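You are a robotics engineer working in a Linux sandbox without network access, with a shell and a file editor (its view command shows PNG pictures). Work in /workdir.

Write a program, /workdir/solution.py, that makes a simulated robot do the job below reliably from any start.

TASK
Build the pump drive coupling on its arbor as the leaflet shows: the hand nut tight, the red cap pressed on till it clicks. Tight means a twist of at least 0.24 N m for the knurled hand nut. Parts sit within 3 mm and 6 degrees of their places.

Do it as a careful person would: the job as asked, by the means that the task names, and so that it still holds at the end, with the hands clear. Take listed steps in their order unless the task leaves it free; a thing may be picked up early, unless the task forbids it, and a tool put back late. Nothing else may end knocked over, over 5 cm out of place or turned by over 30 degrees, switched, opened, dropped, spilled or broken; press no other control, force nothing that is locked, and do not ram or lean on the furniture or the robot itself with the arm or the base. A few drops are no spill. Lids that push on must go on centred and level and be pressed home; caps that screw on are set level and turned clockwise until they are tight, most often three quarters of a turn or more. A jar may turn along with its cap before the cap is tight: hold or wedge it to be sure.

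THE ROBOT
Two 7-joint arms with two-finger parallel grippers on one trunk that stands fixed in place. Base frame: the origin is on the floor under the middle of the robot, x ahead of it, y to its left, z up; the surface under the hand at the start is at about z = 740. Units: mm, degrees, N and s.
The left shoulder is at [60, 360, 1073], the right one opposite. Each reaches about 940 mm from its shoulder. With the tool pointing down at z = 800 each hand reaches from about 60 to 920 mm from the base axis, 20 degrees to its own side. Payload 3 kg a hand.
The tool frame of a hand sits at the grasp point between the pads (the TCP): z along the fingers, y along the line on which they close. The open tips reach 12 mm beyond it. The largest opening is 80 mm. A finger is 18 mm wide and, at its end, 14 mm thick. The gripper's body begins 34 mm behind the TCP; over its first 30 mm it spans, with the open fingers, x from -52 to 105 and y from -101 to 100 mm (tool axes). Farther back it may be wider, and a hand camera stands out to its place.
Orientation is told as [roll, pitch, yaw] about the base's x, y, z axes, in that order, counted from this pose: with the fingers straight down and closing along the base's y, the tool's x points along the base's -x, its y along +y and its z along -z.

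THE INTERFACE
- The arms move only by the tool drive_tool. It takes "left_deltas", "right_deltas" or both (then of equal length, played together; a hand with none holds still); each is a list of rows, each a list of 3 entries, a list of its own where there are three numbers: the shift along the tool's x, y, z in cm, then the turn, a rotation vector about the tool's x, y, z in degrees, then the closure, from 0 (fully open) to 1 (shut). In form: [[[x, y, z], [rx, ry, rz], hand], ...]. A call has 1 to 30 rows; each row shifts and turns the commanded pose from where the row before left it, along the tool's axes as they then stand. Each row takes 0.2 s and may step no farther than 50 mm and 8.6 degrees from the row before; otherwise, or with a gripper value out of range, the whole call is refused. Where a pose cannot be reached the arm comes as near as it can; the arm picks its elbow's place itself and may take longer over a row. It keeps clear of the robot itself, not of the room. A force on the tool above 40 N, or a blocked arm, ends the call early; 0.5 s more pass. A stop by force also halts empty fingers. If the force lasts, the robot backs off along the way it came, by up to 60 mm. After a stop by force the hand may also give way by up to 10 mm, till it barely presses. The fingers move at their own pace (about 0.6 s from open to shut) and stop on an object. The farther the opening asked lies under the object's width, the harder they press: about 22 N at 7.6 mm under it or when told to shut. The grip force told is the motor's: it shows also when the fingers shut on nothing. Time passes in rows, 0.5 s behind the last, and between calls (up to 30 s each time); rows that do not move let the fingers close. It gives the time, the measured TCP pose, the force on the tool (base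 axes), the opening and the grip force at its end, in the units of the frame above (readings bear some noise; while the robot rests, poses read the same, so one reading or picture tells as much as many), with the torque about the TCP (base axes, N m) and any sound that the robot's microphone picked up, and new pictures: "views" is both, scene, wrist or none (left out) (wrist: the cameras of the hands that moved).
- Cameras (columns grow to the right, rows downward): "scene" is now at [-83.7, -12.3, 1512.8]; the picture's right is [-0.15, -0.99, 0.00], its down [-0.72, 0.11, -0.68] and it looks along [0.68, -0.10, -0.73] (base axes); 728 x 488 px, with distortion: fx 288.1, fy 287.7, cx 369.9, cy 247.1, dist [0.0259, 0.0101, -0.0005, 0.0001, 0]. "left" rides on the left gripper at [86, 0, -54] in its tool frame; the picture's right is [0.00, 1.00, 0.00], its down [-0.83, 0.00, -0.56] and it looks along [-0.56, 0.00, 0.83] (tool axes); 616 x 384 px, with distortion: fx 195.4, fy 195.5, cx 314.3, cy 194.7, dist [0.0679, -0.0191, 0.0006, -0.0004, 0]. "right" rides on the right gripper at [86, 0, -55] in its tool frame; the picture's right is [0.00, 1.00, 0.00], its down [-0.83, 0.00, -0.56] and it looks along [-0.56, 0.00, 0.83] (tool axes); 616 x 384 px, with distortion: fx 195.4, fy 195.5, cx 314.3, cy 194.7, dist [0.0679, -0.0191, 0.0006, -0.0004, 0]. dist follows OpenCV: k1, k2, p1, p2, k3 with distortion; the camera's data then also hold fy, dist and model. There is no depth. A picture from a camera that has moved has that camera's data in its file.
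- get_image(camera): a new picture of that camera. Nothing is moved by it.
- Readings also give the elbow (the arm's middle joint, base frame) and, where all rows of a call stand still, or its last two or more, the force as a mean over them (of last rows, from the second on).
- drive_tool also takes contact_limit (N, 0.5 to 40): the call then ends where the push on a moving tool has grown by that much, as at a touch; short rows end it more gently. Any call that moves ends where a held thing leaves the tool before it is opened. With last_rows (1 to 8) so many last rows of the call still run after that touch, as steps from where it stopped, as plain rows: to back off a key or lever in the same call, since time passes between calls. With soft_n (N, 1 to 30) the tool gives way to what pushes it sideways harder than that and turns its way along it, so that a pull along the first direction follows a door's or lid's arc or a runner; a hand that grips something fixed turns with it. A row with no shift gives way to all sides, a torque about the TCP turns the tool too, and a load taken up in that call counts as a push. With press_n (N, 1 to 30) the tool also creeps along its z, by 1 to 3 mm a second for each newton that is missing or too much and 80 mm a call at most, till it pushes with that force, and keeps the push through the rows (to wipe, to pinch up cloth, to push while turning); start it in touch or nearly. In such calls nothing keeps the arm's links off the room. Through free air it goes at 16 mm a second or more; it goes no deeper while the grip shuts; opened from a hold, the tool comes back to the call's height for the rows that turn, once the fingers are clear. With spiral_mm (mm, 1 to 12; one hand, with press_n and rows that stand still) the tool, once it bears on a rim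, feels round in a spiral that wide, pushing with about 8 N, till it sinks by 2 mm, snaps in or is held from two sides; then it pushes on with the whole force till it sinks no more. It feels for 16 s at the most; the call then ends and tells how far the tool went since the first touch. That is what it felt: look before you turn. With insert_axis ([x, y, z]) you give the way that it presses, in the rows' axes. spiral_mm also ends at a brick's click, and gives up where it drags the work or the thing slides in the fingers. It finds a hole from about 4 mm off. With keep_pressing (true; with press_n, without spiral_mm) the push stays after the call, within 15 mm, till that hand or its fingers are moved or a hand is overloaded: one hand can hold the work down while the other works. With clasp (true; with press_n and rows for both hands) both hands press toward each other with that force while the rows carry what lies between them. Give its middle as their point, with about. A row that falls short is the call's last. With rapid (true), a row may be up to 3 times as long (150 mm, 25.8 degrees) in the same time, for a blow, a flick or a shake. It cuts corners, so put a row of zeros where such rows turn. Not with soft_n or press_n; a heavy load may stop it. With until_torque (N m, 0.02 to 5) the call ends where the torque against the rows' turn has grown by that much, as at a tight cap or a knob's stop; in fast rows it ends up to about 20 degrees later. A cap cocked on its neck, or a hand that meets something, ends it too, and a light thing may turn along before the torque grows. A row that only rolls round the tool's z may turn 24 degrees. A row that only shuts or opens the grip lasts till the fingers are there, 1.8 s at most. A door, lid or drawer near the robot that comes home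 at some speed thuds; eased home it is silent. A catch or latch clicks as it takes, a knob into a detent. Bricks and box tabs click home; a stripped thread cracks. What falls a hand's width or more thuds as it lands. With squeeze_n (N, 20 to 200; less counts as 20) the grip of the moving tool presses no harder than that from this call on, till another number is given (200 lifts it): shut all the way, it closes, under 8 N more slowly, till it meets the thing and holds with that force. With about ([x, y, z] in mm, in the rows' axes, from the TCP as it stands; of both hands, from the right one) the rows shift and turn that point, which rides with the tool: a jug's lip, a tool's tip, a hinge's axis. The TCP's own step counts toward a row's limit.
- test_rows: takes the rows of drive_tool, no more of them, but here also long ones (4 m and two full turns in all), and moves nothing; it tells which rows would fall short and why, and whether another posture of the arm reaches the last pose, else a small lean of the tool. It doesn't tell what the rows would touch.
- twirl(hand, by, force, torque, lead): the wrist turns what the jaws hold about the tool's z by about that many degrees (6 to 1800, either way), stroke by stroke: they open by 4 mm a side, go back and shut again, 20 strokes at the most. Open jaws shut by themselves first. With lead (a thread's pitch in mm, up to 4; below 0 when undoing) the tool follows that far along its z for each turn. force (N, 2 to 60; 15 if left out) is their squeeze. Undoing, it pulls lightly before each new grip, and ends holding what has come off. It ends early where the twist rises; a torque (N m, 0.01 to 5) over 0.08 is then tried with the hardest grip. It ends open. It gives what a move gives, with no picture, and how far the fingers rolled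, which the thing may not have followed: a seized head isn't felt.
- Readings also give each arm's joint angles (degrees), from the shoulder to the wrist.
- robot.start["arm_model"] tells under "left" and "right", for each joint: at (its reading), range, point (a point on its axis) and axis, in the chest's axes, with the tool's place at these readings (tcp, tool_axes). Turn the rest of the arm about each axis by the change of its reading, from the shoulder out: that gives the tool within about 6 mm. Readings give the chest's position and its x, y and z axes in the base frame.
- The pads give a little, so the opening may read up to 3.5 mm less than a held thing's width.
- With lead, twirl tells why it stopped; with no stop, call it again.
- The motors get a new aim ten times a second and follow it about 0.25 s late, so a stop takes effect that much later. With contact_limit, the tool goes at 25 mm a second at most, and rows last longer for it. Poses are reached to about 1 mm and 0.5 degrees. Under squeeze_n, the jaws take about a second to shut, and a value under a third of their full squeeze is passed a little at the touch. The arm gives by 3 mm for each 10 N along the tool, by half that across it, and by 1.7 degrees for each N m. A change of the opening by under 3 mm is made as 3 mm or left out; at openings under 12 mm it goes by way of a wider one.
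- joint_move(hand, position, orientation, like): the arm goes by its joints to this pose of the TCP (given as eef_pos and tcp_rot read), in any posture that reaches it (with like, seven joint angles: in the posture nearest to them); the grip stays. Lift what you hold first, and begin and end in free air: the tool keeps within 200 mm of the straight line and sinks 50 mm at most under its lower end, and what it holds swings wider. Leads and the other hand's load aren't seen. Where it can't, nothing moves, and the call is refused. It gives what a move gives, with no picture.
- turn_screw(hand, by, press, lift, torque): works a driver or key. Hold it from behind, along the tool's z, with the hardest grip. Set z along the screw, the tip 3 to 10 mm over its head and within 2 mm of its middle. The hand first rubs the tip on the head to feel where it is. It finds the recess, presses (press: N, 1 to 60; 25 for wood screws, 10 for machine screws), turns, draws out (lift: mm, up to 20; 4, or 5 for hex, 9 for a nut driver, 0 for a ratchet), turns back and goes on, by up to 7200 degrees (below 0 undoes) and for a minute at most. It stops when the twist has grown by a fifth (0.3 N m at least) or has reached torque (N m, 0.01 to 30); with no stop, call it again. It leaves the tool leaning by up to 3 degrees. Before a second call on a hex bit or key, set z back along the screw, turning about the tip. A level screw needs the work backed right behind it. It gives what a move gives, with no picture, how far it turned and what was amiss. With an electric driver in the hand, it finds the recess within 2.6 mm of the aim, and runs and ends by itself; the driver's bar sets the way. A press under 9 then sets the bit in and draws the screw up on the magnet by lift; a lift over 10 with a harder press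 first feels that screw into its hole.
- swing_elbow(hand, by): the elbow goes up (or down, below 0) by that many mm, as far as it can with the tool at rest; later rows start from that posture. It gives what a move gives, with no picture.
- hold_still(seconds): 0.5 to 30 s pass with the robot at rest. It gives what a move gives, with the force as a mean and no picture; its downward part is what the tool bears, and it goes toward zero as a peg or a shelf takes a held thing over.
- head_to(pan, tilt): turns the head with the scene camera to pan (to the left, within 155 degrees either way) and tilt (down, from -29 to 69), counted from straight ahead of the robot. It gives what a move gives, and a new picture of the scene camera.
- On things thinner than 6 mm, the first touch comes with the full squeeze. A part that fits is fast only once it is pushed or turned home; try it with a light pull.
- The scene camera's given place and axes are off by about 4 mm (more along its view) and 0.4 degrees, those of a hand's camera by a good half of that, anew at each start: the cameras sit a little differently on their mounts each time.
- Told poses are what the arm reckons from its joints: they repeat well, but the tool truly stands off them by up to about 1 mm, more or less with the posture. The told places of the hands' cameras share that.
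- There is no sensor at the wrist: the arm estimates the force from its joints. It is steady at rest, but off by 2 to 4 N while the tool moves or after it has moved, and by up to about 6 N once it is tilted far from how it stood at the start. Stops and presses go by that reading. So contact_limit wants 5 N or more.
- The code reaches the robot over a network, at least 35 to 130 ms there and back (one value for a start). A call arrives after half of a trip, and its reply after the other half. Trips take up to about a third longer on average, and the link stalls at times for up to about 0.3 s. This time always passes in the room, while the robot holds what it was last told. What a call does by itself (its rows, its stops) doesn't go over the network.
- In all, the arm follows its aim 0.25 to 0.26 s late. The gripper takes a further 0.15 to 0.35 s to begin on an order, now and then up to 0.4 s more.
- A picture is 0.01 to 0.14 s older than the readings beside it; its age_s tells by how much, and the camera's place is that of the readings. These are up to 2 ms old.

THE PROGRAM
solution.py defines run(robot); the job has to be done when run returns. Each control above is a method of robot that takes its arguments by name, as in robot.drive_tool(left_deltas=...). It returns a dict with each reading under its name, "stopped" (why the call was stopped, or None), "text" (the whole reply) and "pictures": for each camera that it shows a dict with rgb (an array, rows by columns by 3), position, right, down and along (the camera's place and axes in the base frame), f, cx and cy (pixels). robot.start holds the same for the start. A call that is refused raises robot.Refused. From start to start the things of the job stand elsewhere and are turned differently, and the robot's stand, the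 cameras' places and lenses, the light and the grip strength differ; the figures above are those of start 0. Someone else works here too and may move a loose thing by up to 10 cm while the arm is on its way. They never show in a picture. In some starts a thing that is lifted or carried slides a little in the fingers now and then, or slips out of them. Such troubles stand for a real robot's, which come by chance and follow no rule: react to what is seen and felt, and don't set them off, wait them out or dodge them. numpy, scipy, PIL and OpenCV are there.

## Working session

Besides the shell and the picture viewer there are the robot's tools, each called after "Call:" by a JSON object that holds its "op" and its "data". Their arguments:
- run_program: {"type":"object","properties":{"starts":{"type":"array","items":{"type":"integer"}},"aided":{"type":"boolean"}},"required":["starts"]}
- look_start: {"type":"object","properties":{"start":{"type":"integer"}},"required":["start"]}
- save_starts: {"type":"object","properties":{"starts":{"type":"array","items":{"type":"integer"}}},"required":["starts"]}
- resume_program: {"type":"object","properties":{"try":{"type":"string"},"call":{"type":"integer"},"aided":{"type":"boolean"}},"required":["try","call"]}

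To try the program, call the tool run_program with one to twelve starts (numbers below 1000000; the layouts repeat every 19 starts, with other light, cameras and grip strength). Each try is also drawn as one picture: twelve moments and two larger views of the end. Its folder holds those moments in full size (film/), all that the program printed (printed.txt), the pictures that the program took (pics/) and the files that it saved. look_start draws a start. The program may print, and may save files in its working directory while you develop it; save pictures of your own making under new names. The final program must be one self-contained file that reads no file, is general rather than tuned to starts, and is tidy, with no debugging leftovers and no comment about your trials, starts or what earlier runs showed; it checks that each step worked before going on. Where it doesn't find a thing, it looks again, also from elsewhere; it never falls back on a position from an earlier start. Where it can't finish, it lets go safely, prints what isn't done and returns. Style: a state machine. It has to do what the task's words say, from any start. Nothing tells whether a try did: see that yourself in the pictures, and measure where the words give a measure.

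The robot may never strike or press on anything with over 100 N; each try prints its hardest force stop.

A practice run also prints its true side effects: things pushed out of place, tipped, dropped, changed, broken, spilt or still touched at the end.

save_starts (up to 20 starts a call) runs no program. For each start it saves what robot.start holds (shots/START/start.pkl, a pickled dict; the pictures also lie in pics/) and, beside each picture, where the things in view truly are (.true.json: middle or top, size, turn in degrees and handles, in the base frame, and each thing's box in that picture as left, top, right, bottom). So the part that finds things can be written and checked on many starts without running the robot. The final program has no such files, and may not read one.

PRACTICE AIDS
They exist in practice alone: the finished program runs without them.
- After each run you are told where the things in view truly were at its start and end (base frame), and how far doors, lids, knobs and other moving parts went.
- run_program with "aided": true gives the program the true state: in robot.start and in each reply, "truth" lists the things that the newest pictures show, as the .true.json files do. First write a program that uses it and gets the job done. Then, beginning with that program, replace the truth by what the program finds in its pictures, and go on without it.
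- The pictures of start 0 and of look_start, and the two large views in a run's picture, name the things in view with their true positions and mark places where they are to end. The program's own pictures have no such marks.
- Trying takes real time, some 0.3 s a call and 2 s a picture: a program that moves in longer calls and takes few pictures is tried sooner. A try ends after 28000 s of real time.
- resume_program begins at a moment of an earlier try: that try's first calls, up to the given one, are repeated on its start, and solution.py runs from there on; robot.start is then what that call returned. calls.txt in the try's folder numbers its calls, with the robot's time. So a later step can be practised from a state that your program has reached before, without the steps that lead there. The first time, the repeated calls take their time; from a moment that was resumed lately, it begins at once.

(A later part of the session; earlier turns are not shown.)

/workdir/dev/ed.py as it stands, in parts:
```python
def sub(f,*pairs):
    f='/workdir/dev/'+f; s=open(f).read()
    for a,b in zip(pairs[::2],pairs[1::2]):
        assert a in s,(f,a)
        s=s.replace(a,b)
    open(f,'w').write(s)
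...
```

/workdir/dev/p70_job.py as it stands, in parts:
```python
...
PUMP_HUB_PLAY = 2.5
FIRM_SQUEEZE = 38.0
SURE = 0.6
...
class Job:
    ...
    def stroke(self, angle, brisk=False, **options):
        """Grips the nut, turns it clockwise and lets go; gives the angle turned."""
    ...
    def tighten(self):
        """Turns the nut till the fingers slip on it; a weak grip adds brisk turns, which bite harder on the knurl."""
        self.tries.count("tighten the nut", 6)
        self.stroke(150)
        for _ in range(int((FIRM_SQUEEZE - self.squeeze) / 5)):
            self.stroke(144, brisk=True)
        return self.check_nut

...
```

```bash
cd /workdir/dev; PYTHONPATH=. python3 - <<'E'
from ed import *
sub('p70_job.py','FIRM_SQUEEZE = 38.0','FIRM_SQUEEZE = 31.0',
'''        for _ in range(int((FIRM_SQUEEZE - self.squeeze) / 5)):
            self.stroke(144, brisk=True)
''','''        for _ in range(int((FIRM_SQUEEZE - self.squeeze) / 3)):
            if self.stroke(144, brisk=True) < 130:
                break
''')
E
cd ..; ./mk.sh final; diff solution.py dev_old/final_e.py; cat dev/p10_geom.py dev/p20_models.py | grep -v '# DBG'
```

```text
1287c1287
< FIRM_SQUEEZE = 31.0
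---
> FIRM_SQUEEZE = 38.0
1924,1926c1924,1925
<         for _ in range(int((FIRM_SQUEEZE - self.squeeze) / 3)):
<             if self.stroke(144, brisk=True) < 130:
<                 break
---
>         for _ in range(int((FIRM_SQUEEZE - self.squeeze) / 5)):
>             self.stroke(144, brisk=True)
# ---------------------------------------------------------------- geometry

UP = np.array([0.0, 0.0, 1.0])
FINGERS_DOWN = np.diag([-1.0, 1.0, -1.0])


def turn(vector):
    """Rotation matrix of a rotation vector in degrees."""
    return Rotation.from_rotvec(np.asarray(vector, float), degrees=True).as_matrix()


def rotvec(matrix):
    return Rotation.from_matrix(matrix).as_rotvec(degrees=True)


def wrap(angle, period=360.0):
    return (angle + period / 2) % period - period / 2


def heading(vector):
    return float(np.degrees(np.arctan2(vector[1], vector[0])))


def flat(angle):
    """Level unit vector with this heading."""
    return np.array([np.cos(np.radians(angle)), np.sin(np.radians(angle)), 0.0])


def norm(vector):
    return float(np.linalg.norm(vector))


def attitude(yaw, tilt=0.0):
    """Tool axes for a yaw and a tilt about the closing line; a tilt above 0 raises the camera."""
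    (x, y, _), (c, s, _) = flat(yaw), flat(tilt)
    return np.array([[-x * c, -y, -x * s], [-y * c, x, -y * s], [s, 0.0, -c]])


class Pose:
    """A frame: its origin p and its axes R."""

    def __init__(self, p, R=None):
        self.p = np.array(p, float)
        self.R = np.eye(3) if R is None else np.array(R, float)

    def __mul__(self, other):
        return Pose(self.out(other.p), self.R @ other.R)

    def inverse(self):
        return Pose(-self.R.T @ self.p, self.R.T)

    def out(self, points):
        return np.asarray(points, float) @ self.R.T + self.p

    def into(self, points):
        return (np.asarray(points, float) - self.p) @ self.R

    def shifted(self, shift):
        return Pose(self.p + shift, self.R)

    def raised(self, height):
        return self.shifted(height * UP)

    def nudged(self, six):
        """Shifted and turned along its own axes."""
        return self * Pose(six[:3], turn(six[3:]))

    @property
    def yaw(self):
        return heading(self.R[:, 0])


def upright(x, y, z, yaw=0.0):
    return Pose([x, y, z], turn([0, 0, yaw]))


def outside(one, other):
    """The distance from a corner's inside, given those from its two faces."""
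    return np.where((one > 0) & (other > 0), np.sqrt(one * one + other * other), np.maximum(one, other))


class Solid:
    """A cylinder (one size: its radius) or a box (two half sizes) that stands along z.

    A hole only adds its rim to what is seen. lean shears the solid along x as it rises.
    """

    def __init__(self, size, z0, z1, at=(0.0, 0.0), hole=False, foot=True, lean=0.0):
        self.round = np.isscalar(size)
        self.half = np.array([size, size] if self.round else size, float)
        self.z0, self.z1, self.at = z0, z1, np.array(at, float)
        self.hole, self.foot, self.lean = hole, foot, np.array([lean, 0.0])

    def across(self, points):
        return points[..., :2] - self.at - self.lean * points[..., 2:]

    def spot(self, xy, z):
        return np.c_[xy + self.at + self.lean * z, np.full(len(xy), z)]

    def distance(self, points):
        """Distance of points from the solid, below 0 inside it."""
        z = points[..., 2]
        x, y = points[..., 0] - self.at[0] - self.lean[0] * z, points[..., 1] - self.at[1]
        if self.round:
            side = np.sqrt(x * x + y * y) - self.half[0]
        else:
            side = outside((np.abs(x) - self.half[0]) / np.hypot(1, self.lean[0]), np.abs(y) - self.half[1])
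        return outside(side, np.maximum(self.z0 - z, z - self.z1))

    def blocks(self, points, eye, grow):
        """How far the sight from the eye to each point gets, as a share of the way, past the solid grown by so much."""
        xy, half = self.across(points), self.half + grow
        ray = np.c_[self.across(eye) - xy, eye[2] - points[:, 2]]
        ray = np.where(np.abs(ray) < 1e-9, 1e-9, ray)
        a, b = (self.z0 - grow - points[:, 2]) / ray[:, 2], (self.z1 + grow - points[:, 2]) / ray[:, 2]
        enter, leave = np.maximum(np.minimum(a, b), 0), np.minimum(np.maximum(a, b), 1)
        if self.round:
            square = (ray[:, :2] ** 2).sum(1)
            middle = -(xy * ray[:, :2]).sum(1) / square
            root = np.sqrt(np.maximum(middle ** 2 - ((xy ** 2).sum(1) - half[0] ** 2) / square, 0))
            enter, leave = np.maximum(enter, middle - root), np.minimum(leave, middle + root)
        else:
            a, b = (-half - xy) / ray[:, :2], (half - xy) / ray[:, :2]
            enter, leave = np.maximum(enter, np.minimum(a, b).max(1)), np.minimum(leave, np.maximum(a, b).min(1))
        return np.where(enter < leave, 1 - leave, 1.0)

    def rim(self, step, grow=0.0):
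        """Points round the solid's section, grown by so much, and the normals there."""
        half = np.maximum(self.half + grow, 0.01)
        if self.round:
            angle = np.linspace(0, 2 * np.pi, 4 * max(2, int(np.ceil(1.6 * half[0] / step))), endpoint=False)
            normal = np.c_[np.cos(angle), np.sin(angle)]
            return half[0] * normal, normal
        rim, normal = [], []
        for face in np.array([[1, 0], [0, 1], [-1, 0], [0, -1]]):
            along = np.abs(face[::-1])
            shares = np.linspace(-1, 1, 1 + int(np.ceil(2 * (along @ half) / step)))
            rim.append(face * half + shares[:, None] * along * half)
            normal.append(np.tile(face, (len(shares), 1)))
        return np.vstack(rim), np.vstack(normal).astype(float)

    def skin(self, step, grow=0.0):
        """Points all over the surface of the solid, grown by so much."""
        low, high = self.z0 - grow, max(self.z1 + grow, self.z0 - grow)
        points = [self.spot(self.rim(step, grow)[0], z)
                  for z in np.linspace(low, high, 1 + int(np.ceil((high - low) / step)))]
        for inset in np.arange(step, self.half.min() + grow + step / 2, step):
            points += [self.spot(self.rim(step, grow - inset)[0], z) for z in (low, high)]
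        return np.vstack(points)

    def outline(self, eye, step):
        """Points on the edges as seen from the eye, and the edges' directions there."""
        rim, normal = self.rim(step)
        away = self.across(eye)
        if not self.round:
            corners = np.array([[1, 1], [1, -1], [-1, 1], [-1, -1]]) * self.half
            clear = (np.abs(rim) < self.half - 1).any(1)
            rim, normal = rim[clear], normal[clear]
        elif norm(away) > 1.3 * self.half[0]:
            side = np.arctan2(away[1], away[0]) + np.array([-1, 1]) * np.arccos(self.half[0] / norm(away))
            corners = self.half[0] * np.c_[np.cos(side), np.sin(side)]
        else:
            corners = np.zeros((0, 2))
        along = np.c_[-normal[:, 1], normal[:, 0], np.zeros(len(rim))]
        points = [self.spot(rim, z) for z in (self.z1, self.z0)[:1 + self.foot]]
        ways = [along] * len(points)
        if not self.hole:
            for z in np.arange(self.z0 + 2, self.z1 - 1.9, step):
                points.append(self.spot(corners, z))
                ways.append(np.tile(np.r_[self.lean, 1], (len(corners), 1)))
        return np.vstack(points), np.vstack(ways)


class Body:
    """Solids at a pose, and the room that a hand has to leave round them."""

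    def __init__(self, solids, pose, margin=0.0):
        self.shape, self.pose, self.margin = solids, pose, margin
        self.solids = [solid for solid in solids if not solid.hole]
        corners = np.vstack([solid.spot(np.array([-solid.half, solid.half]), z)
                             for solid in self.solids for z in (solid.z0, solid.z1)])
        self.middle, self.half = (corners.max(0) + corners.min(0)) / 2, np.ptp(corners, axis=0) / 2

    def distance(self, points):
        local = self.pose.into(points)
        return np.min([solid.distance(local) for solid in self.solids], axis=0)


def clearance(points, bodies, plenty=20.0):
    """The least room between the points and the bodies' margins, up to plenty."""
    room, (x, y, z) = plenty, points.T.copy()
    for body in bodies:
        middle, half = body.pose.out(body.middle), np.abs(body.pose.R) @ body.half + room + body.margin
        near = (np.abs(z - middle[2]) < half[2]) & (np.abs(x - middle[0]) < half[0]) & (np.abs(y - middle[1]) < half[1])
        if near.any():
            room = min(room, body.distance(points[near]).min() - body.margin)
        if room <= 0:
            break
    return room


def sight(points, eye, bodies, grow):
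    """How far the sight from the eye to each point gets past the bodies, as a share of the way."""
    share = np.ones(len(points))
    for body in bodies:
        local, local_eye = body.pose.into(points), body.pose.into(eye)
        for solid in body.solids:
            share = np.minimum(share, solid.blocks(local, local_eye, grow))
    return share


def hidden(points, eye, bodies, grow):
    return sight(points, eye, bodies, grow) < 1


def cheapest_first(options, *checks):
    """Yields (cost, option) pairs from the cheapest up. Each check adds to a cost, and runs only when it has to."""
    queue = [(cost, k, 0, option) for k, (cost, option) in enumerate(options) if cost < np.inf]
    heapq.heapify(queue)
    while queue:
        cost, k, done, option = heapq.heappop(queue)
        if done == len(checks):
            yield cost, option
            continue
        cost += checks[done](option)
        if cost < np.inf:
            heapq.heappush(queue, (cost, k, done + 1, option))


def grid(xs, ys, z):
    return np.stack(np.meshgrid(xs, ys, [z], indexing="ij"), -1).reshape(-1, 3).astype(float)


# ---------------------------------------------------------------- the kit and the hand (mm)

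BENCH = 740.0
PIN_CIRCLE = 37.0
HOLE_ANGLES = (45, 135, 225, 315)
HOLES = [PIN_CIRCLE * flat(angle)[:2] for angle in HOLE_ANGLES]
ARBOR_TIP = 127.0
THREAD_PITCH = 1.75
NUT_HOME = 96.0


class Kind:
    """What a thing looks like and, for a part, how it is handled.

    period: the turn after which it looks the same (0: round).
    leans: the angles of its axis at which it may come to rest; flips: both its ends are alike.
    grip: the width that the jaws meet; tips: how high above its foot the fingers may end, the best first.
    seat: the height of its foot when it is home; entry: that of the top of what it goes on or into.
    fall: how far it may slide down by itself after the jaws let go.
    """

    def __init__(self, name, paint, solids, period=0, leans=(0,), flips=False, grip=0.0, tips=(), seat=0.0,
                 entry=ARBOR_TIP, fall=0.0):
        self.name, self.paint, self.solids, self.period = name, paint, solids, period
        self.leans, self.flips = leans, flips
        self.grip, self.tips, self.seat, self.fall = grip, tips, seat, fall
        self.hover = entry - seat + 12
        base = solids[0]
        self.radius = norm(base.half) if not base.round else base.half[0]
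        self.height = max(solid.z1 for solid in solids)
        inner = base.skin(min(self.radius / 3, 30), -min(2.0, (base.z1 - base.z0) / 2))
        inner = inner[inner[:, 2] < 45]
        for solid in solids[1:]:
            if solid.z1 >= base.z1 and (solid.hole or solid.z0 >= base.z1):
                inner = inner[solid.distance(inner * [1, 1, 0] + solid.z1 * UP) > 1]
        self.inner = inner[np.random.default_rng(0).permutation(len(inner))[:32]]
        self.outer = base.spot(base.rim(self.radius / 2, 8)[0], 0.0)

    def middle(self, pose):
        return pose.out(self.height / 2 * UP)

    def reversed(self, pose):
        """The same place, taken up end for end."""
        return pose * Pose(self.height * UP, turn([180, 0, 0]))

    def depth(self, lean):
        """How far it reaches below its middle when its axis leans by so much."""
        return np.abs(flat(lean)) @ [self.height / 2, self.radius, 0]

    def resting(self, lean=0.0, yaw=0.0):
        """Its pose at rest on the origin."""
        axes = turn([0, 0, yaw]) @ turn([0, lean, 0])
        return Pose(self.depth(lean) * UP - self.height / 2 * axes[:, 2], axes)


ARBOR = Kind("arbor", "slate", [Solid((61.9, 79.9), 0, 9.6), Solid(29.8, 9.6, 23.2), Solid((10, 10), 23.2, 46.5),
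                                Solid(7.75, 46.5, 88.2), Solid(5.8, 88.2, 126.2)], period=180)
RACK = Kind("pin rack", "grey", [Solid((20, 82), 0, 20)]
            + [Solid(6.5, 0, 20, (0, y), hole=True) for y in (-63, -21, 21, 63)], period=180)
STAND = Kind("washer stand", "grey", [Solid((20, 24), 0, 3), Solid((20, 8), 3, 12)], period=180)
LEAFLET = Kind("leaflet", "grey", [Solid((2, 210), 0, 263, (2, 0), lean=0.53), Solid((95, 210), 0, 3, (98, 0)),
                                   Solid((2, 210), 0, 263, (191, 0), lean=-0.18)], period=360)

DRIVE_HUB = Kind("drive hub", "grey", [Solid(51.85, 0, 11.6), Solid(19.8, 11.6, 25.6, foot=False),
                                       Solid((10.6, 10.6), 0, 25.6, hole=True)]
                 + [Solid(6.5, 0, 11.6, at, hole=True) for at in HOLES],
                 period=90, grip=40, tips=(14,), seat=24, fall=2)
COLLAR = Kind("collar", "brass", [Solid(17.5, 0, 9.8), Solid(8.9, 0, 9.8, hole=True)],
              leans=(0, 90), flips=True, grip=35, tips=(2,), seat=50, fall=34)
PIN = Kind("pin", "edges", [Solid(5.9, 0, 43)],
           leans=(0, 90), flips=True, grip=12, tips=(15, 28), seat=26, entry=36, fall=2)
BUSH = Kind("bush", "orange", [Solid(11.7, 0, 33), Solid(6.4, 0, 33, hole=True)],
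            leans=(0, 90), flips=True, grip=23, tips=(9, 18, 14), seat=36, entry=70, fall=8)
PUMP_HUB = Kind("pump hub", "blue", [Solid(51.8, 0, 11.6), Solid(19.9, 11.6, 31.4, foot=False),
                                     Solid(8.4, 0, 31.4, hole=True)]
                + [Solid(13.5, 0, 11.6, at, hole=True) for at in HOLES],
                period=90, grip=40, tips=(14, 19), seat=60, fall=4)
WASHER = Kind("washer", "black", [Solid(15.8, 0, 3.6), Solid(6.4, 0, 3.6, hole=True)],
              grip=31, tips=(-2, 1.2), seat=92, fall=8)
NUT = Kind("nut", "brass", [Solid(16.9, 4, 15.8), Solid(10.9, 0, 4), Solid(5.95, 0, 15.8, hole=True)],
           leans=(0, 90, 180), grip=35, tips=(4,), seat=106.5, fall=2)
CAP = Kind("cap", "red", [Solid(8.2, 0, 13.3), Solid(5.8, 0, 11, hole=True)],
           leans=(0, 90, 180), grip=16, tips=(2,), seat=116)

CHAMFERED_PIN = [Solid(5.95, 1.2, 42.8), Solid(4.8, 42.8, 44, foot=False)]

ORDER = [DRIVE_HUB, COLLAR] + 4 * [PIN] + 4 * [BUSH] + [PUMP_HUB, WASHER, NUT, CAP]


def fingers(width):
    """The two fingers at this opening, in the tool's frame."""
    solids = []
    for side in (-1, 1):
        solids.append(Solid((9, 7), -10, 12, (0, side * (width / 2 + 7))))
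        solids.append(Solid((11, 12), -40, -10, (0, side * (width / 2 + 15))))
    return solids


PALM = [Solid((23, 102), -126, -34)]
```

```bash
cd /workdir; cat dev/p30_view.py dev/p40_find.py | grep -v '# DBG'
```

```text
# ---------------------------------------------------------------- pictures and edge fitting

def ramp(values, zero, one):
    return np.clip((values - zero) / (one - zero), 0, 1)


class View:
    """A hand camera's picture. mount holds the camera's corrections, white the bench's colour in it."""

    def __init__(self, picture, hand, width, mount=np.zeros(6), white=None):
        self.rgb = picture["rgb"].astype(np.float32)
        self.smooth = cv2.GaussianBlur(self.rgb, (0, 0), 0.6)
        axes = np.array([picture["right"], picture["down"], picture["along"]], float).T
        self.told = Pose(picture["position"], Rotation.from_matrix(axes).as_matrix())
        self.focal = np.array([picture["f"], picture.get("fy", picture["f"])])
        self.centre = np.array([picture["cx"], picture["cy"]])
        self.dist = np.array(picture.get("dist", np.zeros(5)), float)
        self.size = np.array(self.rgb.shape[1::-1])
        self.hand = hand
        self.blockers = [Body(fingers(width + 1) + PALM, hand)]
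        self.correct(mount)
        self.white = self.bench_colour() if white is None else white
        self.paints = {}

    def correct(self, mount):
        self.camera = self.told.nudged(mount)
        self.eye = self.camera.p

    def project(self, points, camera=None):
        local = (camera or self.camera).into(points)
        xy = np.clip(local[..., :2] / np.maximum(local[..., 2:], 1.0), -1.75, 1.75)
        x, y = xy[..., 0], xy[..., 1]
        k1, k2, p1, p2, k3 = self.dist
        r2 = x * x + y * y
        gain = 1 + r2 * (k1 + r2 * (k2 + r2 * k3))
        bent = np.stack([x * gain + 2 * p1 * x * y + p2 * (r2 + 2 * x * x),
                         y * gain + p1 * (r2 + 2 * y * y) + 2 * p2 * x * y], -1)
        return np.where(r2[..., None] < 3.0, bent * self.focal + self.centre, -50.0)

    def inside(self, pixels, border=6):
        return ((pixels >= border) & (pixels < self.size - 1 - border)).all(-1)

    def sees(self, points, bodies=()):
        return self.inside(self.project(points)) & ~hidden(points, self.eye, self.blockers + list(bodies), 1.5)

    def sample(self, image, pixels):
        shape = pixels.shape[:-1]
        flat_pixels = pixels.reshape(-1, 2).astype(np.float32)
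        padded = np.vstack([flat_pixels, np.zeros((1024 - len(flat_pixels) % 1024, 2), np.float32)])
        values = cv2.remap(image, padded.reshape(-1, 1024, 2), None, cv2.INTER_LINEAR, borderMode=cv2.BORDER_REPLICATE)
        return values.reshape(-1, *image.shape[2:])[:len(flat_pixels)].reshape(*shape, *image.shape[2:])

    def bench_colour(self):
        spots = grid(np.arange(380, 800, 15), np.arange(-480, 480, 15), BENCH)
        return np.median(self.sample(self.smooth, self.project(spots[self.sees(spots)])), axis=0)

    def slopes(self):
        """The products xx, xy and yy of the picture's gradients."""
        x, y = (cv2.Sobel(np.log(self.smooth + 20), cv2.CV_32F, *order) / 4 for order in ((1, 0), (0, 1)))
        return cv2.GaussianBlur(np.dstack([(x * x).sum(2), (x * y).sum(2), (y * y).sum(2)]), (0, 0), 0.8)

    def paint(self, name):
        """How well each pixel, taken against the bench's colour, passes for this paint."""
        if name not in self.paints:
            red, green, blue = cv2.split(np.log((self.smooth + 4) / (self.white + 4)).astype(np.float32))
            warm, cool = red - green, blue - green
            tint = cv2.GaussianBlur(cool - warm, (0, 0), 1.0)
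            dent = cv2.morphologyEx(green, cv2.MORPH_BLACKHAT, np.ones((27, 27), np.uint8))
            pit = cv2.morphologyEx(red, cv2.MORPH_BLACKHAT, np.ones((11, 11), np.uint8))
            neutral = ramp(np.maximum(np.abs(warm), np.abs(cool)), 0.3, 0.2)
            self.paints = {
                "orange": ramp(warm, 0.3, 0.55) * ramp(cool, -0.15, -0.35),
                "red": ramp(warm, 0.4, 0.7) * ramp(cool, -0.35, -0.2),
                "dark red": ramp(pit, 0.37, 0.57) * cv2.erode(ramp(warm, 0.4, 0.7), np.ones((5, 5))),
                "brass": ramp(cool, -0.12, -0.3) * ramp(warm, 0.5, 0.3),
                "blue": ramp(tint, 0.45, 0.8),
                "grey": ramp(tint, 0.05, 0.12) * ramp(tint, 0.45, 0.35),
                "slate": ramp(tint, 0.12, 0.22) * ramp(tint, 0.55, 0.4) * ramp(green, 0.1, -0.1),
                "black": neutral * np.maximum(ramp(green, -0.5, -0.9), ramp(dent, 0.25, 0.6)),
                "edges": ramp(np.sqrt(cv2.dilate(self.slopes[..., ::2].sum(2), np.ones((13, 13)))), 0.04, 0.12)}
        return self.paints[name]

    def depths(self, bodies):
        """How far each pixel's sight gets past the hand and the bodies; 0 on the picture's border."""
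        coarse = self.size // 4
        pixels = grid(4 * np.arange(coarse[0]) + 1.5, 4 * np.arange(coarse[1]) + 1.5, 0)[:, None, :2].copy()
        lens = np.array([[self.focal[0], 0, self.centre[0]], [0, self.focal[1], self.centre[1]], [0, 0, 1]])
        rays = np.c_[cv2.undistortPoints(pixels, lens, self.dist)[:, 0], np.ones(len(pixels))] @ self.camera.R.T
        ends = self.eye + 1000 * rays / np.linalg.norm(rays, axis=1, keepdims=True)
        depth = 1000 * sight(ends, self.eye, self.blockers + list(bodies), 1.5).reshape(coarse).T
        depth = cv2.resize(depth.astype(np.float32), tuple(self.size), interpolation=cv2.INTER_NEAREST)
        depth[[0, -1]], depth[:, [0, -1]] = 0, 0
        return depth

    def edge_points(self, solids, pose, bodies=(), spacing=3.0):
        """The model's edge points that are in view (model frame), their pixels and their normals."""
        eye = pose.into(self.eye)
        step = max(1.2, spacing * norm(eye) / self.focal[0])
        points, ways = map(np.vstack, zip(*[solid.outline(eye, step) for solid in solids]))
        keep = ~hidden(points, eye, [Body(solids, Pose(np.zeros(3)))], -0.15) & self.sees(pose.out(points), bodies)
        points, ways = points[keep], ways[keep]
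        pixels = self.project(pose.out(points))
        along = self.project(pose.out(points + 0.5 * ways)) - pixels
        along /= np.linalg.norm(along, axis=1, keepdims=True) + 1e-9
        return points, pixels, np.c_[-along[:, 1], along[:, 0]]

    def find_edges(self, pixels, normals, reach):
        """Offset along each normal to the likeliest edge within reach, and that edge's contrast."""
        offsets = np.arange(-np.ceil(reach) - 1, np.ceil(reach) + 1.1, 0.5)
        tangents = np.c_[normals[:, 1], -normals[:, 0]]
        spots = (pixels[:, None, None] + offsets[None, :, None, None] * normals[:, None, None]
                 + np.array([-1.0, 0.0, 1.0])[None, None, :, None] * tangents[:, None, None])
        profile = self.sample(self.smooth, spots).mean(2)
        slope = np.linalg.norm(profile[:, 2:] - profile[:, :-2], axis=-1)
        slope /= 20 + profile.mean((1, 2))[:, None]
        peak = (slope[:, 1:-1] >= slope[:, 2:]) & (slope[:, 1:-1] > slope[:, :-2])
        rank = peak * np.sqrt(slope[:, 1:-1]) * np.exp(-0.7 * (offsets[2:-2] / reach) ** 2)
        best, rows = rank.argmax(1), np.arange(len(pixels))
        before, at, after = slope[rows, best], slope[rows, best + 1], slope[rows, best + 2]
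        fraction = np.clip(0.5 * (after - before) / np.maximum(2 * at - before - after, 1e-6), -0.5, 0.5)
        return offsets[2:-2][best] + 0.5 * fraction, at * peak[rows, best]


class Fit:
    """A fitted pose, the share of the model's edges that the pictures bear out, and their number."""

    def __init__(self, pose, support=0.0, count=0, mount=None):
        self.pose = Pose(pose.p, Rotation.from_matrix(pose.R).as_matrix())
        self.support, self.count, self.mount = support, count, mount

    @property
    def merit(self):
        """What decides between two readings of the same thing."""
        return self.count * (self.support - 0.4)


def fit_model(views, solids, pose, slack, bodies=(), reaches=(5, 3, 2, 1.5, 1.5), frame=None, mount_slack=None):
    """Moves a model till its edges lie on those of the views.

    slack tells how far it may be off along and about its own axes or those of frame (0: not at all).
    With mount_slack, the corrections of the views' camera are fitted as well.
    """
    slack = np.r_[slack, np.zeros(6) if mount_slack is None else mount_slack].astype(float)
    free = np.flatnonzero(slack)
    values = np.zeros(12)
    support, count = 0.0, 0
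    frame = frame or pose

    def moved(trial):
        return frame.nudged(trial[:6]) * frame.inverse() * pose

    def pixels_at(view, points, trial):
        camera = None if mount_slack is None else view.told.nudged(trial[6:])
        return view.project(moved(trial).out(points), camera)

    for reach in reaches:
        slopes, gaps, contrasts = [], [], []
        for view in views:
            if mount_slack is not None:
                view.correct(values[6:])
            points, pixels, normals = view.edge_points(solids, moved(values), bodies)
            if len(points):
                gap, contrast = view.find_edges(pixels, normals, reach)
                slopes.append(np.stack([((pixels_at(view, points, values + 0.05 * np.eye(12)[k]) - pixels)
                                         * normals).sum(1) / 0.05 for k in free], 1))
                gaps.append(gap)
                contrasts.append(contrast)
        if sum(map(len, gaps)) < 8:
            return Fit(pose)
        slope, gap, contrast = np.vstack(slopes), np.concatenate(gaps), np.concatenate(contrasts)
        trust = np.clip((contrast - 0.02) / 0.10, 0, 1)
        change = np.zeros(len(free))
        for width in (reach, 0.6 * reach, 0.4 * reach, 0.3 * reach):
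            weight = trust / (1 + ((gap - slope @ change) / width) ** 2) ** 2
            change = np.linalg.solve((slope.T * weight) @ slope + np.diag(slack[free] ** -2),
                                     (slope.T * weight) @ gap - values[free] / slack[free] ** 2)
        values[free] += change
        support = float(np.mean(ramp(contrast, 0.02, 0.08) * (np.abs(gap - slope @ change) < 0.9)))
        count = len(gap)
    if mount_slack is not None:
        for view in views:
            view.correct(values[6:])
    return Fit(moved(values), support, count, values[6:])


# ---------------------------------------------------------------- finding things

class PaintMap:
    """Tells for points in space how much of a paint the views show there."""

    def __init__(self, views, paint, bodies=()):
        self.views, self.bodies = views, bodies
        self.layers = [np.dstack([view.paint(paint), view.depths(bodies)]).astype(np.float32) for view in views]

    def share(self, points):
        total, weights = np.zeros(len(points)), 0.02
        for view, layer in zip(self.views, self.layers):
            paint, depth = view.sample(layer, view.project(points)).T
            distance = np.linalg.norm(points - view.eye, axis=1)
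            weight = (distance < depth + 4) * (300 / np.maximum(distance, 300)) ** 2
            total, weights = total + weight * paint, weights + weight
        return total / weights

    def cover(self, kind, places, axes):
        """Those of the places at which the kind's shape covers its paint, and how well it does."""
        total = np.zeros(len(places))
        for done, point in enumerate(kind.inner @ axes.T, 1):
            total += self.share(places + point)
            keep = total > 0.3 * done - 0.6 * (done > 2) - 0.2 * (kind.period > 0)
            places, total = places[keep], total[keep]
            if not len(places):
                return places, total
        spill = np.mean([self.share(places + point) for point in kind.outer @ axes.T], axis=0)
        return places, total / len(kind.inner) - 0.7 * spill

    def match(self, kind, pose):
        return np.sqrt(self.share(pose.out(kind.inner)).mean())


class CapMap(PaintMap):
    """The same for the cap, whose dark mouth tells from close by which way round it is."""

    def match(self, kind, pose):
        middle, body, wrong = kind.middle(pose), pose.out(kind.solids[0].skin(2, -1.5)), 0
        for view in self.views:
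            way = view.eye - middle
            if norm(way) < 240 and view.sees(middle[None], self.bodies)[0]:
                facing = -pose.R[:, 2] @ way / norm(way)
                dark = view.sample(view.paint("dark red"), view.project(body)).max() > 0.5
                wrong += facing < 0.05 if dark else facing > 0.45
        return super().match(kind, pose) * 0.65 ** wrong


class NutMap(PaintMap):
    """The same for the nut, whose shoulder stands out of its outline on one side only."""

    def match(self, kind, pose):
        shoulder = kind.solids[1].spot(kind.solids[1].rim(3, -4)[0], 2.0)
        lead = self.share(pose.out(shoulder)).mean() - self.share(pose.out(shoulder + kind.height * UP)).mean()
        return super().match(kind, pose) * min(1.0, 1 + lead)


class RodMap(PaintMap):
    """The same for a bright rod, which mirrors what is round it and shows only by its edges."""

    def __init__(self, views, paint, bodies=()):
        super().__init__(views, paint, bodies)
        self.slopes = []
        for view, layer in zip(views, self.layers):
            strange = np.ones(layer.shape[:2], np.float32)
            for body in bodies:
                if body.half.max() < 200:
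                    columns, rows = np.round(view.edge_points(body.shape, body.pose)[1]).astype(int).T
                    strange[rows, columns] = 0
            self.slopes.append(view.slopes * cv2.erode(strange, np.ones((5, 5)))[..., None])

    def cover(self, kind, places, axes):
        axis, total = kind.height * axes[:, 2], np.zeros((len(places), 2))
        busy = self.share(places + axis / 2) > 0.5
        for view, layer, slopes in zip(self.views, self.layers, self.slopes):
            seen = np.flatnonzero(busy & view.inside(view.project(places + axis / 2)))
            if len(seen):
                total[seen] += self.edges(view, layer, slopes, places[seen], axis, kind.radius)
        return places, total[:, 0] / (total[:, 1] + 0.25)

    @staticmethod
    def edges(view, layer, slopes, feet, axis, radius):
        """How plain the sides and ends of rods are in one view, times that view's weight, and the weight."""
        def plainness(pixels, x, y):
            xx, xy, yy = np.moveaxis(view.sample(slopes, pixels), -1, 0)
            across = np.clip(xx * x * x + 2 * xy * x * y + yy * y * y, 0, xx + yy)
            return ramp(np.sqrt(across) - np.sqrt(xx + yy - across), 0.01, 0.1)

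        ray = feet + axis / 2 - view.eye
        distance, side = np.linalg.norm(ray, axis=1), np.cross(axis, ray)
        weight = np.linalg.norm(side, axis=1) / (distance * norm(axis)) * (250 / np.maximum(distance, 250)) ** 2
        side *= radius / (np.linalg.norm(side, axis=1, keepdims=True) + 1e-9)
        sides = 1.0
        for line in (feet - side, feet + side):
            start, way = view.project(line), view.project(line + axis) - view.project(line)
            pixels = start + np.array([0.15, 0.4, 0.65, 0.9])[:, None, None] * way
            x, y = way.T / (np.linalg.norm(way, axis=1) + 1e-9)
            sides = sides * plainness(pixels, -y, x).mean(0)
            weight = weight * (distance < view.sample(layer, pixels)[..., 1] + 10).mean(0)
        far = np.cross(side, axis / norm(axis)) * np.sign(ray @ axis)[:, None]
        ends = 0.6 * plainness(view.project(feet + axis + far), x, y) + 0.4 * plainness(view.project(feet - far), x, y)
        return np.c_[weight * np.cbrt(sides * (ends + 0.05)), weight]

    def match(self, kind, pose):
        near = pose.p + grid([-2, 0, 2], [-2, 0, 2], 0)
        return float(ramp(self.cover(kind, near, pose.R)[1].max(), 0.2, 0.5))


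def likely_places(paint_map, kind, spots, rests, count):
    """The poses, out of all rests at all spots, that suit the kind best."""
    found = []
    for rest in rests:
        places, scores = paint_map.cover(kind, spots + rest.p, rest.R)
        found += [(scores[k], Pose(places[k], rest.R)) for k in np.argsort(-scores)[:1000] if scores[k] > 0.15]
    best = []
    for _, pose in sorted(found, key=lambda two: -two[0]):
        if all(norm(kind.middle(pose) - kind.middle(other)) > max(10, 0.6 * kind.radius) for other in best):
            best.append(pose)
            if len(best) == count:
                break
    return best


def lean_of(pose):
    """The angle of a thing's axis, to the nearest right angle."""
    return 90 * int(round(np.degrees(np.arccos(np.clip(pose.R[2, 2], -1, 1))) / 90))


def spun(kind, pose, angle):
    """A thing's pose, turned on the bench about the middle of its main solid."""
    pivot = pose.out((kind.solids[0].z0 + kind.solids[0].z1) / 2 * UP)
    return upright(*pivot, angle) * pose.shifted(-pivot)


def fit_at_rest(views, kind, pose, bodies=(), shift=5.0, **options):
    """Fits a thing that can only shift and turn on what it rests on."""
    slack = [shift, shift, 0.3, 0, 0, 6.0 * (kind.period > 0 or lean_of(pose) == 90)]
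    return fit_model(views, kind.solids, pose, slack, bodies, frame=Pose(kind.middle(pose)), **options)


def examine(views, kind, pose, bodies=()):
    """Fits a thing near this pose in the four views that show it best, each by itself."""
    counts = [len(np.unique(view.edge_points(kind.solids[:1 + 9 * (kind.period > 0)], pose, bodies)[1] // 4, axis=0))
              for view in views]
    chosen = [views[k] for k in np.argsort(counts)[::-1][:4] if counts[k] >= max(7, 0.55 * max(counts))]
    if not chosen:
        return Fit(pose)
    if kind.period == 90:
        starts = [spun(kind, pose, yaw).shifted(nearer * flat(heading(chosen[0].eye - pose.p)))
                  for nearer in (0, 12) for yaw in range(-40, 50, 10)]
    elif kind.period:
        starts = [pose * Pose([x, y, 0]) for x in (-8, 0, 8) for y in (-42, -8, 0, 8, 42)]
    if kind.period:
        pose = max((fit_at_rest(chosen[:1], kind, start, bodies) for start in starts), key=lambda fit: fit.support).pose
    fits = [fit_at_rest([view], kind, pose, bodies) for view in chosen]
    weights = np.array([fit.support ** 2 * fit.count + 1e-6 for fit in fits])
    changes = [np.r_[pose.into(fit.pose.p), rotvec(pose.R.T @ fit.pose.R)] for fit in fits]
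    return Fit(pose.nudged(np.average(changes, axis=0, weights=weights)),
               np.average([fit.support for fit in fits], weights=[fit.count + 1 for fit in fits]),
               sum(fit.count for fit in fits))


def fit_propped(views, kind, pose, bodies):
    """Fits a thing near this pose that leans on one of the bodies."""
    floor = kind.middle(pose)[2] - kind.depth(lean_of(pose))

    def grounded(near, axes):
        middle = np.r_[kind.middle(near)[:2], floor + kind.depth(np.degrees(np.arccos(axes[2, 2].clip(-1, 1))))]
        return Pose(middle - kind.height / 2 * axes[:, 2], axes)

    starts = [grounded(pose, turn(angle * flat(bearing)) @ pose.R)
              for bearing in range(0, 360, 60) for angle in (12, 28)]
    fits = [fit_model(views, kind.solids, start, [4, 4, 4, 8, 8, 8], bodies, (7, 5, 4, 3, 2, 1.5),
                      Pose(kind.middle(start))) for start in starts]
    best = max(fits, key=lambda fit: fit.count * (fit.support - 0.2)).pose
    fit = examine(views, kind, grounded(best, best.R), bodies)
    skin = fit.pose.out(kind.solids[0].skin(3))
    touches = any(body.distance(skin).min() < 3 for body in bodies)
    return Fit(fit.pose, 0.9 * fit.support * touches, fit.count)


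def free_spots(area, step, bodies, climb=False):
    """Spots in an area (x0, x1, y0, y1) that the bodies leave free; with climb also those on top of them."""
    spots = grid(np.arange(area[0], area[1], step), np.arange(area[2], area[3], step), BENCH)
    for body, solid in [(body, solid) for body in bodies for solid in body.solids if climb and not lean_of(body.pose)]:
        tops = body.pose.into(spots) * [1, 1, 0] + solid.z1 * UP
        under = solid.distance(tops) <= 0
        spots[under, 2] = np.maximum(spots[under, 2], body.pose.p[2] + solid.z1)
    for body in bodies:
        spots = spots[body.distance(spots + 6 * UP) > 2 + body.margin]
    return spots


def find(views, kind, spots, rests, bodies=(), tries=3, close=False):
    """Fits of this kind, the best first. rests: lists of poses on the origin, one for each lean.

    close: the views are near enough to make out a thing that leans on another.
    """
    paint_map = {PIN: RodMap, NUT: NutMap, CAP: CapMap}.get(kind, PaintMap)(views, kind.paint, bodies)
    poses = [pose for alike in rests for pose in likely_places(paint_map, kind, spots, alike, tries)]
    yaws = range(36, 360, 36) if kind is CAP else [] if kind.flips else [180]
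    poses += [spun(kind, pose, yaw) for pose in poses if lean_of(pose) == 90 for yaw in yaws]
    poses += [pose.shifted(way * pose.R[:, 2]) for pose in poses if lean_of(pose) == 90 and kind is NUT
              for way in (-5, -2.5, 2.5, 5)]
    fits = [examine(views, kind, pose, bodies) for pose in poses]
    if close and max((fit.support for fit in fits), default=1) < 0.7:
        fits.sort(key=lambda fit: -fit.support)
        fits += [fit_propped(views, kind, fit.pose, bodies) for fit in fits[:3]]
        if lean_of(fits[0].pose) == 90:
            fits += [examine(views, kind, spun(kind, fits[0].pose, yaw).shifted(shift), bodies)
                     for yaw in (-12, 0, 12) for shift in grid([-5, 0, 5], [-5, 0, 5], 0)]
    for fit in fits:
        covered = hidden(kind.middle(fit.pose)[None], fit.pose.p + 1000 * UP, bodies, 0)[0]
        fit.support *= 0 if covered else paint_map.match(kind, fit.pose)

    def same(one, other):
        overlap = Body(kind.solids, other).distance(one.out(kind.inner)).min() < 0
        return overlap or lean_of(one) == lean_of(other) and norm(one.p - other.p) < 16

    apart = []
    for fit in sorted(fits, key=lambda fit: -fit.merit):
        if fit.support > 0.2 and not any(same(fit.pose, other.pose) for other in apart):
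            apart.append(fit)
    return sorted(apart, key=lambda fit: -fit.support)


def turned(kind, yaws, lean=0):
    return [kind.resting(lean, yaw) for yaw in yaws]


def find_in_hand(view, kind, held, bodies):
    """Fits a held part, which may have slid in the fingers; the fit's pose is in the tool's frame."""
    frame = upright(*view.hand.p, heading(view.hand.R[:, 1]) - 90)
    solids = CHAMFERED_PIN if kind is PIN else kind.solids

    def trial(x, z):
        start = (view.hand * held).shifted(frame.R @ [x, 0, z])
        fit = fit_model([view], solids, start, [1.5, 1, 3, 0, 0.5, 0], bodies, (6, 4, 2, 1.5), frame)
        fit.support *= (1 - 0.02 * abs(x) - 0.003 * abs(z)) * min(1, fit.count / 15)
        return fit

    best = max((trial(x, z) for x in (0, -5, 5) for z in range(4, -25, -4)), key=lambda fit: fit.support)
    return Fit(view.hand.inverse() * best.pose, best.support, best.count)


def fits_along_seat(view, kind, home, bodies):
    """Fits of a part at home and at each height at which it may have got stuck."""
    slack = [0.7, 0.7, 2, 0, 0, 2 * (kind.period > 0)]
    return [fit_model([view], kind.solids, home.raised(rise), slack, bodies) for rise in range(0, int(kind.hover), 4)]


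def best_of_all_views(views, kind, fits, bodies):
    """Of each view's fits along a seat, the one whose edges and paint all the views together bear out best."""
    paint_map, pooled = PaintMap(views, kind.paint, bodies), []
    for alike in zip(*fits):
        pose, count = max(alike, key=lambda fit: fit.support * fit.count).pose, sum(fit.count for fit in alike)
        support = sum(fit.support * fit.count for fit in alike) / max(count, 20) * (0.75 if pooled else 1)
        pooled.append(Fit(pose, support * (kind is PIN or ramp(paint_map.match(kind, pose), 0.3, 0.5)), count))
    return max(pooled, key=lambda fit: fit.support)


def fit_stand(views, washer):
    """The pose of the stand under the washer."""
    views = sorted(views, key=lambda view: norm(view.eye - washer.pose.p))[:4]
    fits = [fit_at_rest(views, STAND, upright(*washer.pose.p[:2], BENCH, yaw), [washer], 1.5, reaches=(3, 2, 1.5))
            for yaw in range(0, 180, 10)]
    return max(fits, key=lambda fit: fit.support).pose


def find_walls(views, middle, bodies):
    """The walls behind and beside the bench: where its colour ends, going out from the middle."""
    paint_map = PaintMap(views, "grey", bodies)
    walls = []
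    for bearing, width in ((0, 550), (90, 220), (-90, 220)):
        frame = upright(*middle[:2], BENCH, bearing)
        ranges = np.arange(250, 900, 5)
        grey = np.array([np.percentile(paint_map.share(frame.out(grid([far], np.arange(-width, width, 10), 0))), 65)
                         for far in ranges])
        rise = [grey[k:k + 10].mean() - grey[k - 10:k].mean() for k in range(10, len(ranges) - 10)]
        if max(rise) > 0.3:
            walls.append(Body([Solid((500, 2000), -100, 1500, (500 + ranges[10 + np.argmax(rise)], 0))], frame, 12))
    return walls
```

```bash
cd /workdir; cat dev/p60_plan.py | grep -v '# DBG'; sed -n 326,342p dev/p70_job.py | grep -v '# DBG'
```

```text
# ---------------------------------------------------------------- planning

TRAVEL = 930.0
HAND = np.vstack([solid.skin(8) for solid in (
    Solid((23, 102), -60, -34), Solid((27, 102), -80, -60), Solid((32, 102), -105, -80),
    Solid((13.5, 14), -88, -48, (-38.5, 0)), Solid((15, 22), -75, -34, (90, 0)),
    Solid((25, 8), -80, -68, (55, 0)))] + [Solid(55, -280, -105).skin(20)])
WRIST = Solid(58, -130, 130).skin(25)
EYE = np.array([86.0, 0.0, -54.0])
ELBOW_ROOM = 80.0
DETOUR = 40.0
END_ON = 34.0  # the tilt from which the camera looks along a held pin and can't measure it


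class Thing(Body):
    """Something that was found on the bench or put on the arbor.

    studied: it needs no closer look; suspect: it did not go on as it was, so it has to be set down and looked at.
    """

    def __init__(self, kind, pose, support=1.0, margin=2.0, studied=False, suspect=False):
        super().__init__(kind.solids, pose, margin)
        self.kind, self.support, self.studied, self.suspect = kind, support, studied, suspect

    @property
    def lean(self):
        return lean_of(self.pose)

    @property
    def centre(self):
        return self.kind.middle(self.pose)

    def askew(self):
        """The small turn, in radians, by which it is off standing or lying level."""
        x, y, z = self.pose.R[:, 2]
        return np.array([y, -x, 0]) * z / np.hypot(x, y) if abs(z) < 0.707 else np.array([-y, x, 0]) * np.sign(z)


def finger_depth(tilt):
    """How far the fingers reach below the TCP."""
    return 12 * np.cos(np.radians(tilt)) + 9 * abs(np.sin(np.radians(tilt)))


@functools.lru_cache(maxsize=None)
def finger_points(widths):
    return np.vstack([solid.skin(7) for width in widths for solid in fingers(width)])


def room_at(arm, aim, widths, bodies):
    """The room that the hand and wrist have at this aim, with the fingers at these openings."""
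    pose, wrist = aim.pose, arm.wrist(aim)
    points = np.vstack([pose.out(HAND), wrist.out(WRIST)])
    return min(points[:, 2].min() - BENCH - 4,
               clearance(np.vstack([points, pose.out(finger_points(widths))]), bodies))


def room_above(arm, aim, widths, bodies):
    """The least room on the straight way down to this aim."""
    room = room_at(arm, aim, widths, bodies)
    for rise in (30, 70, 120):
        if room > 0 and aim.p[2] + rise < TRAVEL + 20:
            room = min(room, room_at(arm, aim.raised(rise), widths, bodies))
    return room


def crowding(room):
    return np.inf if room <= 0 else 30 / (room + 1.5) - 30 / 21.5


def route(arm, start, end, bodies):
    """Aims that lead from start to end past the tall bodies; where needed, the hand draws back or levels to turn."""
    def gates(aim):
        inward = np.r_[420, 200 * arm.side, aim.p[2]] - aim.p
        drawn = [(0, aim)] + [(pull, aim.shifted(min(pull, norm(way)) * way / (norm(way) + 1e-6)))
                              for pull in (70, 150, 280) for way in (inward, inward * [1, 0, 0])]
        return drawn + [(pull + 40, Aim(gate.p, gate.yaw)) for pull, gate in drawn[:5:2] if abs(aim.tilt) > 20]

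    def leg_is_clear(a, b):
        count = int(max(norm(b.p - a.p) / 30, abs(b.yaw - a.yaw) / 15, abs(b.tilt - a.tilt) / 15)) + 1
        steps = [a.toward(b, k / count) for k in range(1, count + (b not in (start, end)))]
        return all(arm.strain(aim) < np.inf and arm.kink(aim) < most_kink and room_at(arm, aim, (80,), bodies) > 0
                   for aim in steps)

    for most_kink in (max(arm.kink(start), arm.kink(end)) + 10, np.inf):
        firsts = [(pull, gate) for pull, gate in gates(start) if not pull or leg_is_clear(start, gate)]
        lasts = [(pull, gate) for pull, gate in gates(end) if not pull or leg_is_clear(end, gate)]
        pairs = sorted(itertools.product(firsts, lasts), key=lambda pair: pair[0][0] + pair[1][0])
        for (early, first), (late, last) in pairs:
            if leg_is_clear(first, last):
                return [first] * (early > 0) + [last] * (late > 0) + [end]
    return None


def centred(held, kind):
    """A part's pose in the tool's frame, square between the pads as they set it, and foot first if it flips."""
    axis = held.R[:, 2]
    square = turn(np.degrees(np.cross(axis, axis * [1, 0, 1]))) @ held.R
    held = Pose(kind.middle(held) * [1, 0, 1] - kind.height / 2 * square[:, 2], square)
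    return kind.reversed(held) if kind.flips and axis[2] > 0 else held


class Grasp:
    """A way to take a part: the arm, the hand's yaw and tilt, and how much wider than the part the jaws open.

    tip: how high above the part's underside the fingers end; along: how far from the middle of a lying part.
    aside: how far the part is off the middle of the jaws, which then draw it in; back: how far the hand stands back.
    skew: how far the jaws are turned from square to a lying part.
    A skew hold, or one by the fingers' very corners, is makeshift: it only serves to fetch the part into the open.
    """

    def __init__(self, arm, part, yaw, tilt, tip, along=0.0, back=0.0, skew=0.0, spare=0.0, aside=0.0):
        self.arm, self.part, self.yaw, self.tilt = arm, part, yaw, tilt
        self.tip, self.along, self.back, self.skew, self.aside = tip, along, back, skew, aside
        self.opening = np.abs(flat(skew)) @ [part.kind.grip, part.kind.height, 0] + spare
        self.makeshift = bool(skew) or back > 5

    @property
    def aim(self):
        part, axis, (cosine, sine, _) = self.part, self.part.pose.R[:, 2], flat(self.tilt)
        yaw = self.yaw + self.skew + (wrap(heading(axis) - self.yaw, 180) if part.lean == 90 else 0)
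        rise = self.tip + finger_depth(self.tilt) - part.kind.depth(part.lean)
        behind = np.sign(sine) * max(0.0, 12 * abs(sine) - 9 * cosine) + self.back
        x, y, z = rise * UP + behind * flat(yaw) + self.aside * flat(yaw + 90)
        a, b, _ = part.askew()
        return Aim(part.centre + self.along * axis + [x + b * z, y - a * z, z + a * y - b * x],
                   yaw, self.tilt + np.degrees(flat(yaw + 90) @ [a, b, 0]))

    def hold(self, hand):
        """The part's pose in the tool's frame once the jaws have shut on it there."""
        part = self.part
        return centred(hand.inverse() * spun(part.kind, part.pose, self.skew), part.kind)

    def holds(self, width):
        """Tells whether jaws that stand so wide can have the part between them."""
        sizes = (self.part.kind.grip, self.part.kind.height)[:1 + bool(self.skew)]
        return min(sizes) - 5 < width < norm(sizes) + 3

    def room(self, bodies):
        shut = self.part.kind.grip
        widths = (shut, (shut + self.opening) / 2, self.opening) if self.aside or self.skew else (shut, self.opening)
        return room_above(self.arm, self.aim, widths, bodies)


def grasps(arms, part, fine):
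    """The grasps of a part that are in reach, each with its cost; fine adds those for tight and far corners."""
    kind = part.kind
    if part.lean == 90:
        yaws = wrap(heading(part.pose.R[:, 2])) + np.array([-360, -180, 0, 180, 360])
        holds = [(10 * abs(share), dict(along=share * kind.height)) for share in (0, -0.2, 0.2, -0.35, 0.35)]
        holds += fine * [(abs(wrap(skew, 90)) / 3 + 2 * back, dict(skew=skew, back=back))
                         for skew in range(-75, 91, 15) if skew for back in (0, 5)]
        holds = [(cost + 10 * k, dict(hold, tip=tip)) for cost, hold in holds
                 for k, tip in enumerate((1.5, 0.6 * kind.radius))]
    else:
        yaws = range(-270, 271, 5 if fine else 10)
        floor = BENCH + 0.5 - part.centre[2] + kind.height / 2
        tips = (2, 4) if part.lean else kind.tips
        holds = [(7 * k + 2 * back, dict(tip=tip, back=back)) for k, tip in enumerate(tips) if tip > floor
                 for back in (0, 4, 7.5, 10)[:1 + 3 * fine] if back < max(5, kind.height - tip - 3)]
    tilts = (-22, -8, 8, 22, 38, 45, 49, 53) if fine else (-15, 0, 15, 30, 45, 52)
    jaws = [(0, 22, 0), (4, 12, 0)] + fine * [(10, 8, 0), (12, 32, -11), (12, 32, 11), (16, 57, -24), (16, 57, 24)]
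    for tilt, arm, yaw, (hold_cost, hold) in itertools.product(tilts, arms, yaws, holds):
        snug = Grasp(arm, part, yaw, tilt, **hold)
        aim = snug.aim
        slant = abs(part.pose.R[:, 2] @ flat(aim.yaw - snug.skew + 90)) * kind.radius
        cost = hold_cost + 0.16 * abs(tilt) + 7 * (tilt < 0) + 4 * (tilt > 50) + slant ** 2 + arm.strain(aim)
        on_pads = snug.back <= 5 or 30 < tilt < 50
        if cost < np.inf and slant < 6 and on_pads and arm.strain(aim.at_height(TRAVEL)) < np.inf:
            for jaw_cost, spare, aside in jaws:
                if snug.opening + spare <= 80:
                    yield cost + jaw_cost, Grasp(arm, part, yaw, tilt, spare=spare, aside=aside, **hold)


class Put:
    """A way to set a held part on a place: the hand's yaw, how far above the place it lets go, and the part's lean."""

    def __init__(self, place, yaw, drop=0.0, lean=0.0):
        self.place, self.yaw, self.drop, self.lean = place, yaw, drop, lean

    def aim(self, held, rise=0.0):
        """The aim at which the part's foot is so far above its place."""
        tilt = np.degrees(np.arctan2(held.R[0, 2], -held.R[2, 2]))
        tilt -= np.sign(tilt) * self.lean
        return Aim(self.place.p + rise * UP - attitude(self.yaw, tilt) @ held.p, self.yaw, tilt)


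def put_room(arm, kind, held, put, bodies):
    return room_above(arm, put.aim(held, put.drop), (kind.grip + 10,), bodies)


def ranked_puts(arm, kind, held, places, bodies):
    """Yields the ways to set a held part on one of its places, with their costs. Far places are filled first."""
    def options():
        for place in places:
            level = Put(place, 0.0).aim(held).pose * held
            first = (place.yaw - level.yaw) % kind.period if kind.period else 0
            for yaw in np.arange(first - 270, 271, kind.period or 15):
                cost = 0.2 * (max(other.p[0] for other in places) - place.p[0]) + arm.strain(Put(place, yaw).aim(held))
                for drop in np.unique(np.round(kind.fall * np.array([0, 0.5, 1]))):
                    yield cost + 0.25 * drop, Put(place, yaw, drop)

    def blindness(put):
        hover = put.aim(held, kind.hover).pose
        watched = np.vstack([(hover * held).out(kind.inner), put.place.out(kind.inner * [1, 1, 0] + kind.height * UP)])
        near = [body for body in bodies if body.distance(put.place.p[None])[0] < 40]
        return 12 * hidden(watched, hover.out(EYE), near, 2.0).mean()

    if -58 < Put(places[0], 0.0).aim(held).tilt < (END_ON if kind is PIN else 58):
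        yield from cheapest_first(options(), lambda put: crowding(put_room(arm, kind, held, put, bodies)), blindness)


def bench_put(grasp, held, spot, yaw):
    """The way to set a held part on the bench so that it settles a quarter turn nearer upright, or else as it lay."""
    kind, lean = grasp.part.kind, grasp.part.lean
    tipping = np.degrees(np.arctan2(kind.radius, kind.height / 2))
    nearer = lean - 90 + np.array([0, 0.3, 0.55]) * (tipping if lean == 90 else 90 - tipping)
    for angle in [lean] if grasp.skew else [*nearer[nearer >= 0], lean]:
        put = Put(Pose(spot + (kind.depth(angle) - flat(angle)[0] * kind.height / 2) * UP), yaw, lean=angle)
        aim = put.aim(held)
        lowest = min(aim.pose.out(HAND)[:, 2].min() - 4.5, aim.p[2] - finger_depth(aim.tilt) - 1)
        put.drop = max(0.0, BENCH - lowest)
        if put.drop < 4:
            break
    return put


def ranked_grasps(arms, parts, places, bodies):
    """Yields the grasps of like parts with their costs, which count what it takes to get the part home from there."""
    kind, known = parts[0].kind, {}
    rest = [body for body in bodies if body not in parts]

    def onward(grasp):
        if grasp.makeshift:
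            return 2 * DETOUR
        held = grasp.hold(grasp.aim.pose)
        key = grasp.arm, *np.round(held.p), *np.round(held.R[:, 0 if kind.period else 2], 2)
        if key not in known:
            by_bench = DETOUR * (2 if 0 < grasp.part.lean == bench_put(grasp, held, BENCH * UP, 0).lean else 1)
            known[key] = min(next(ranked_puts(grasp.arm, kind, held, places, rest), [np.inf])[0], by_bench)
        return known[key]

    def tightness(grasp):
        return crowding(grasp.room([body for body in bodies if body is not grasp.part]))

    def tier(fine):
        if fine:
            yield DETOUR, None
        options = ((cost + DETOUR * fine + 40 * max(0.0, 0.6 - part.support), grasp)
                   for part in parts for cost, grasp in grasps(arms, part, fine))
        yield from cheapest_first(options, onward, tightness)

    return (two for two in heapq.merge(tier(False), tier(True), key=lambda two: two[0]) if two[1])
            found = self.search(part.kind, views, (x - 30, x + 30, y - 30, y + 30), fallen=True, close=True)[:1]
            if found and found[0].support > proof * self.credit(found[0]):
                found[0].studied = True
                self.loose += found
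            else:
                self.refuted.append(part)
        return self.choose

    # ---- states: taking a part

    def choose(self):
        """Picks the part to take next and the way to take it."""
        if self.kind is None:
            return self.finish
        parts = [part for part in self.loose if part.kind is self.kind]
        if not parts:
```

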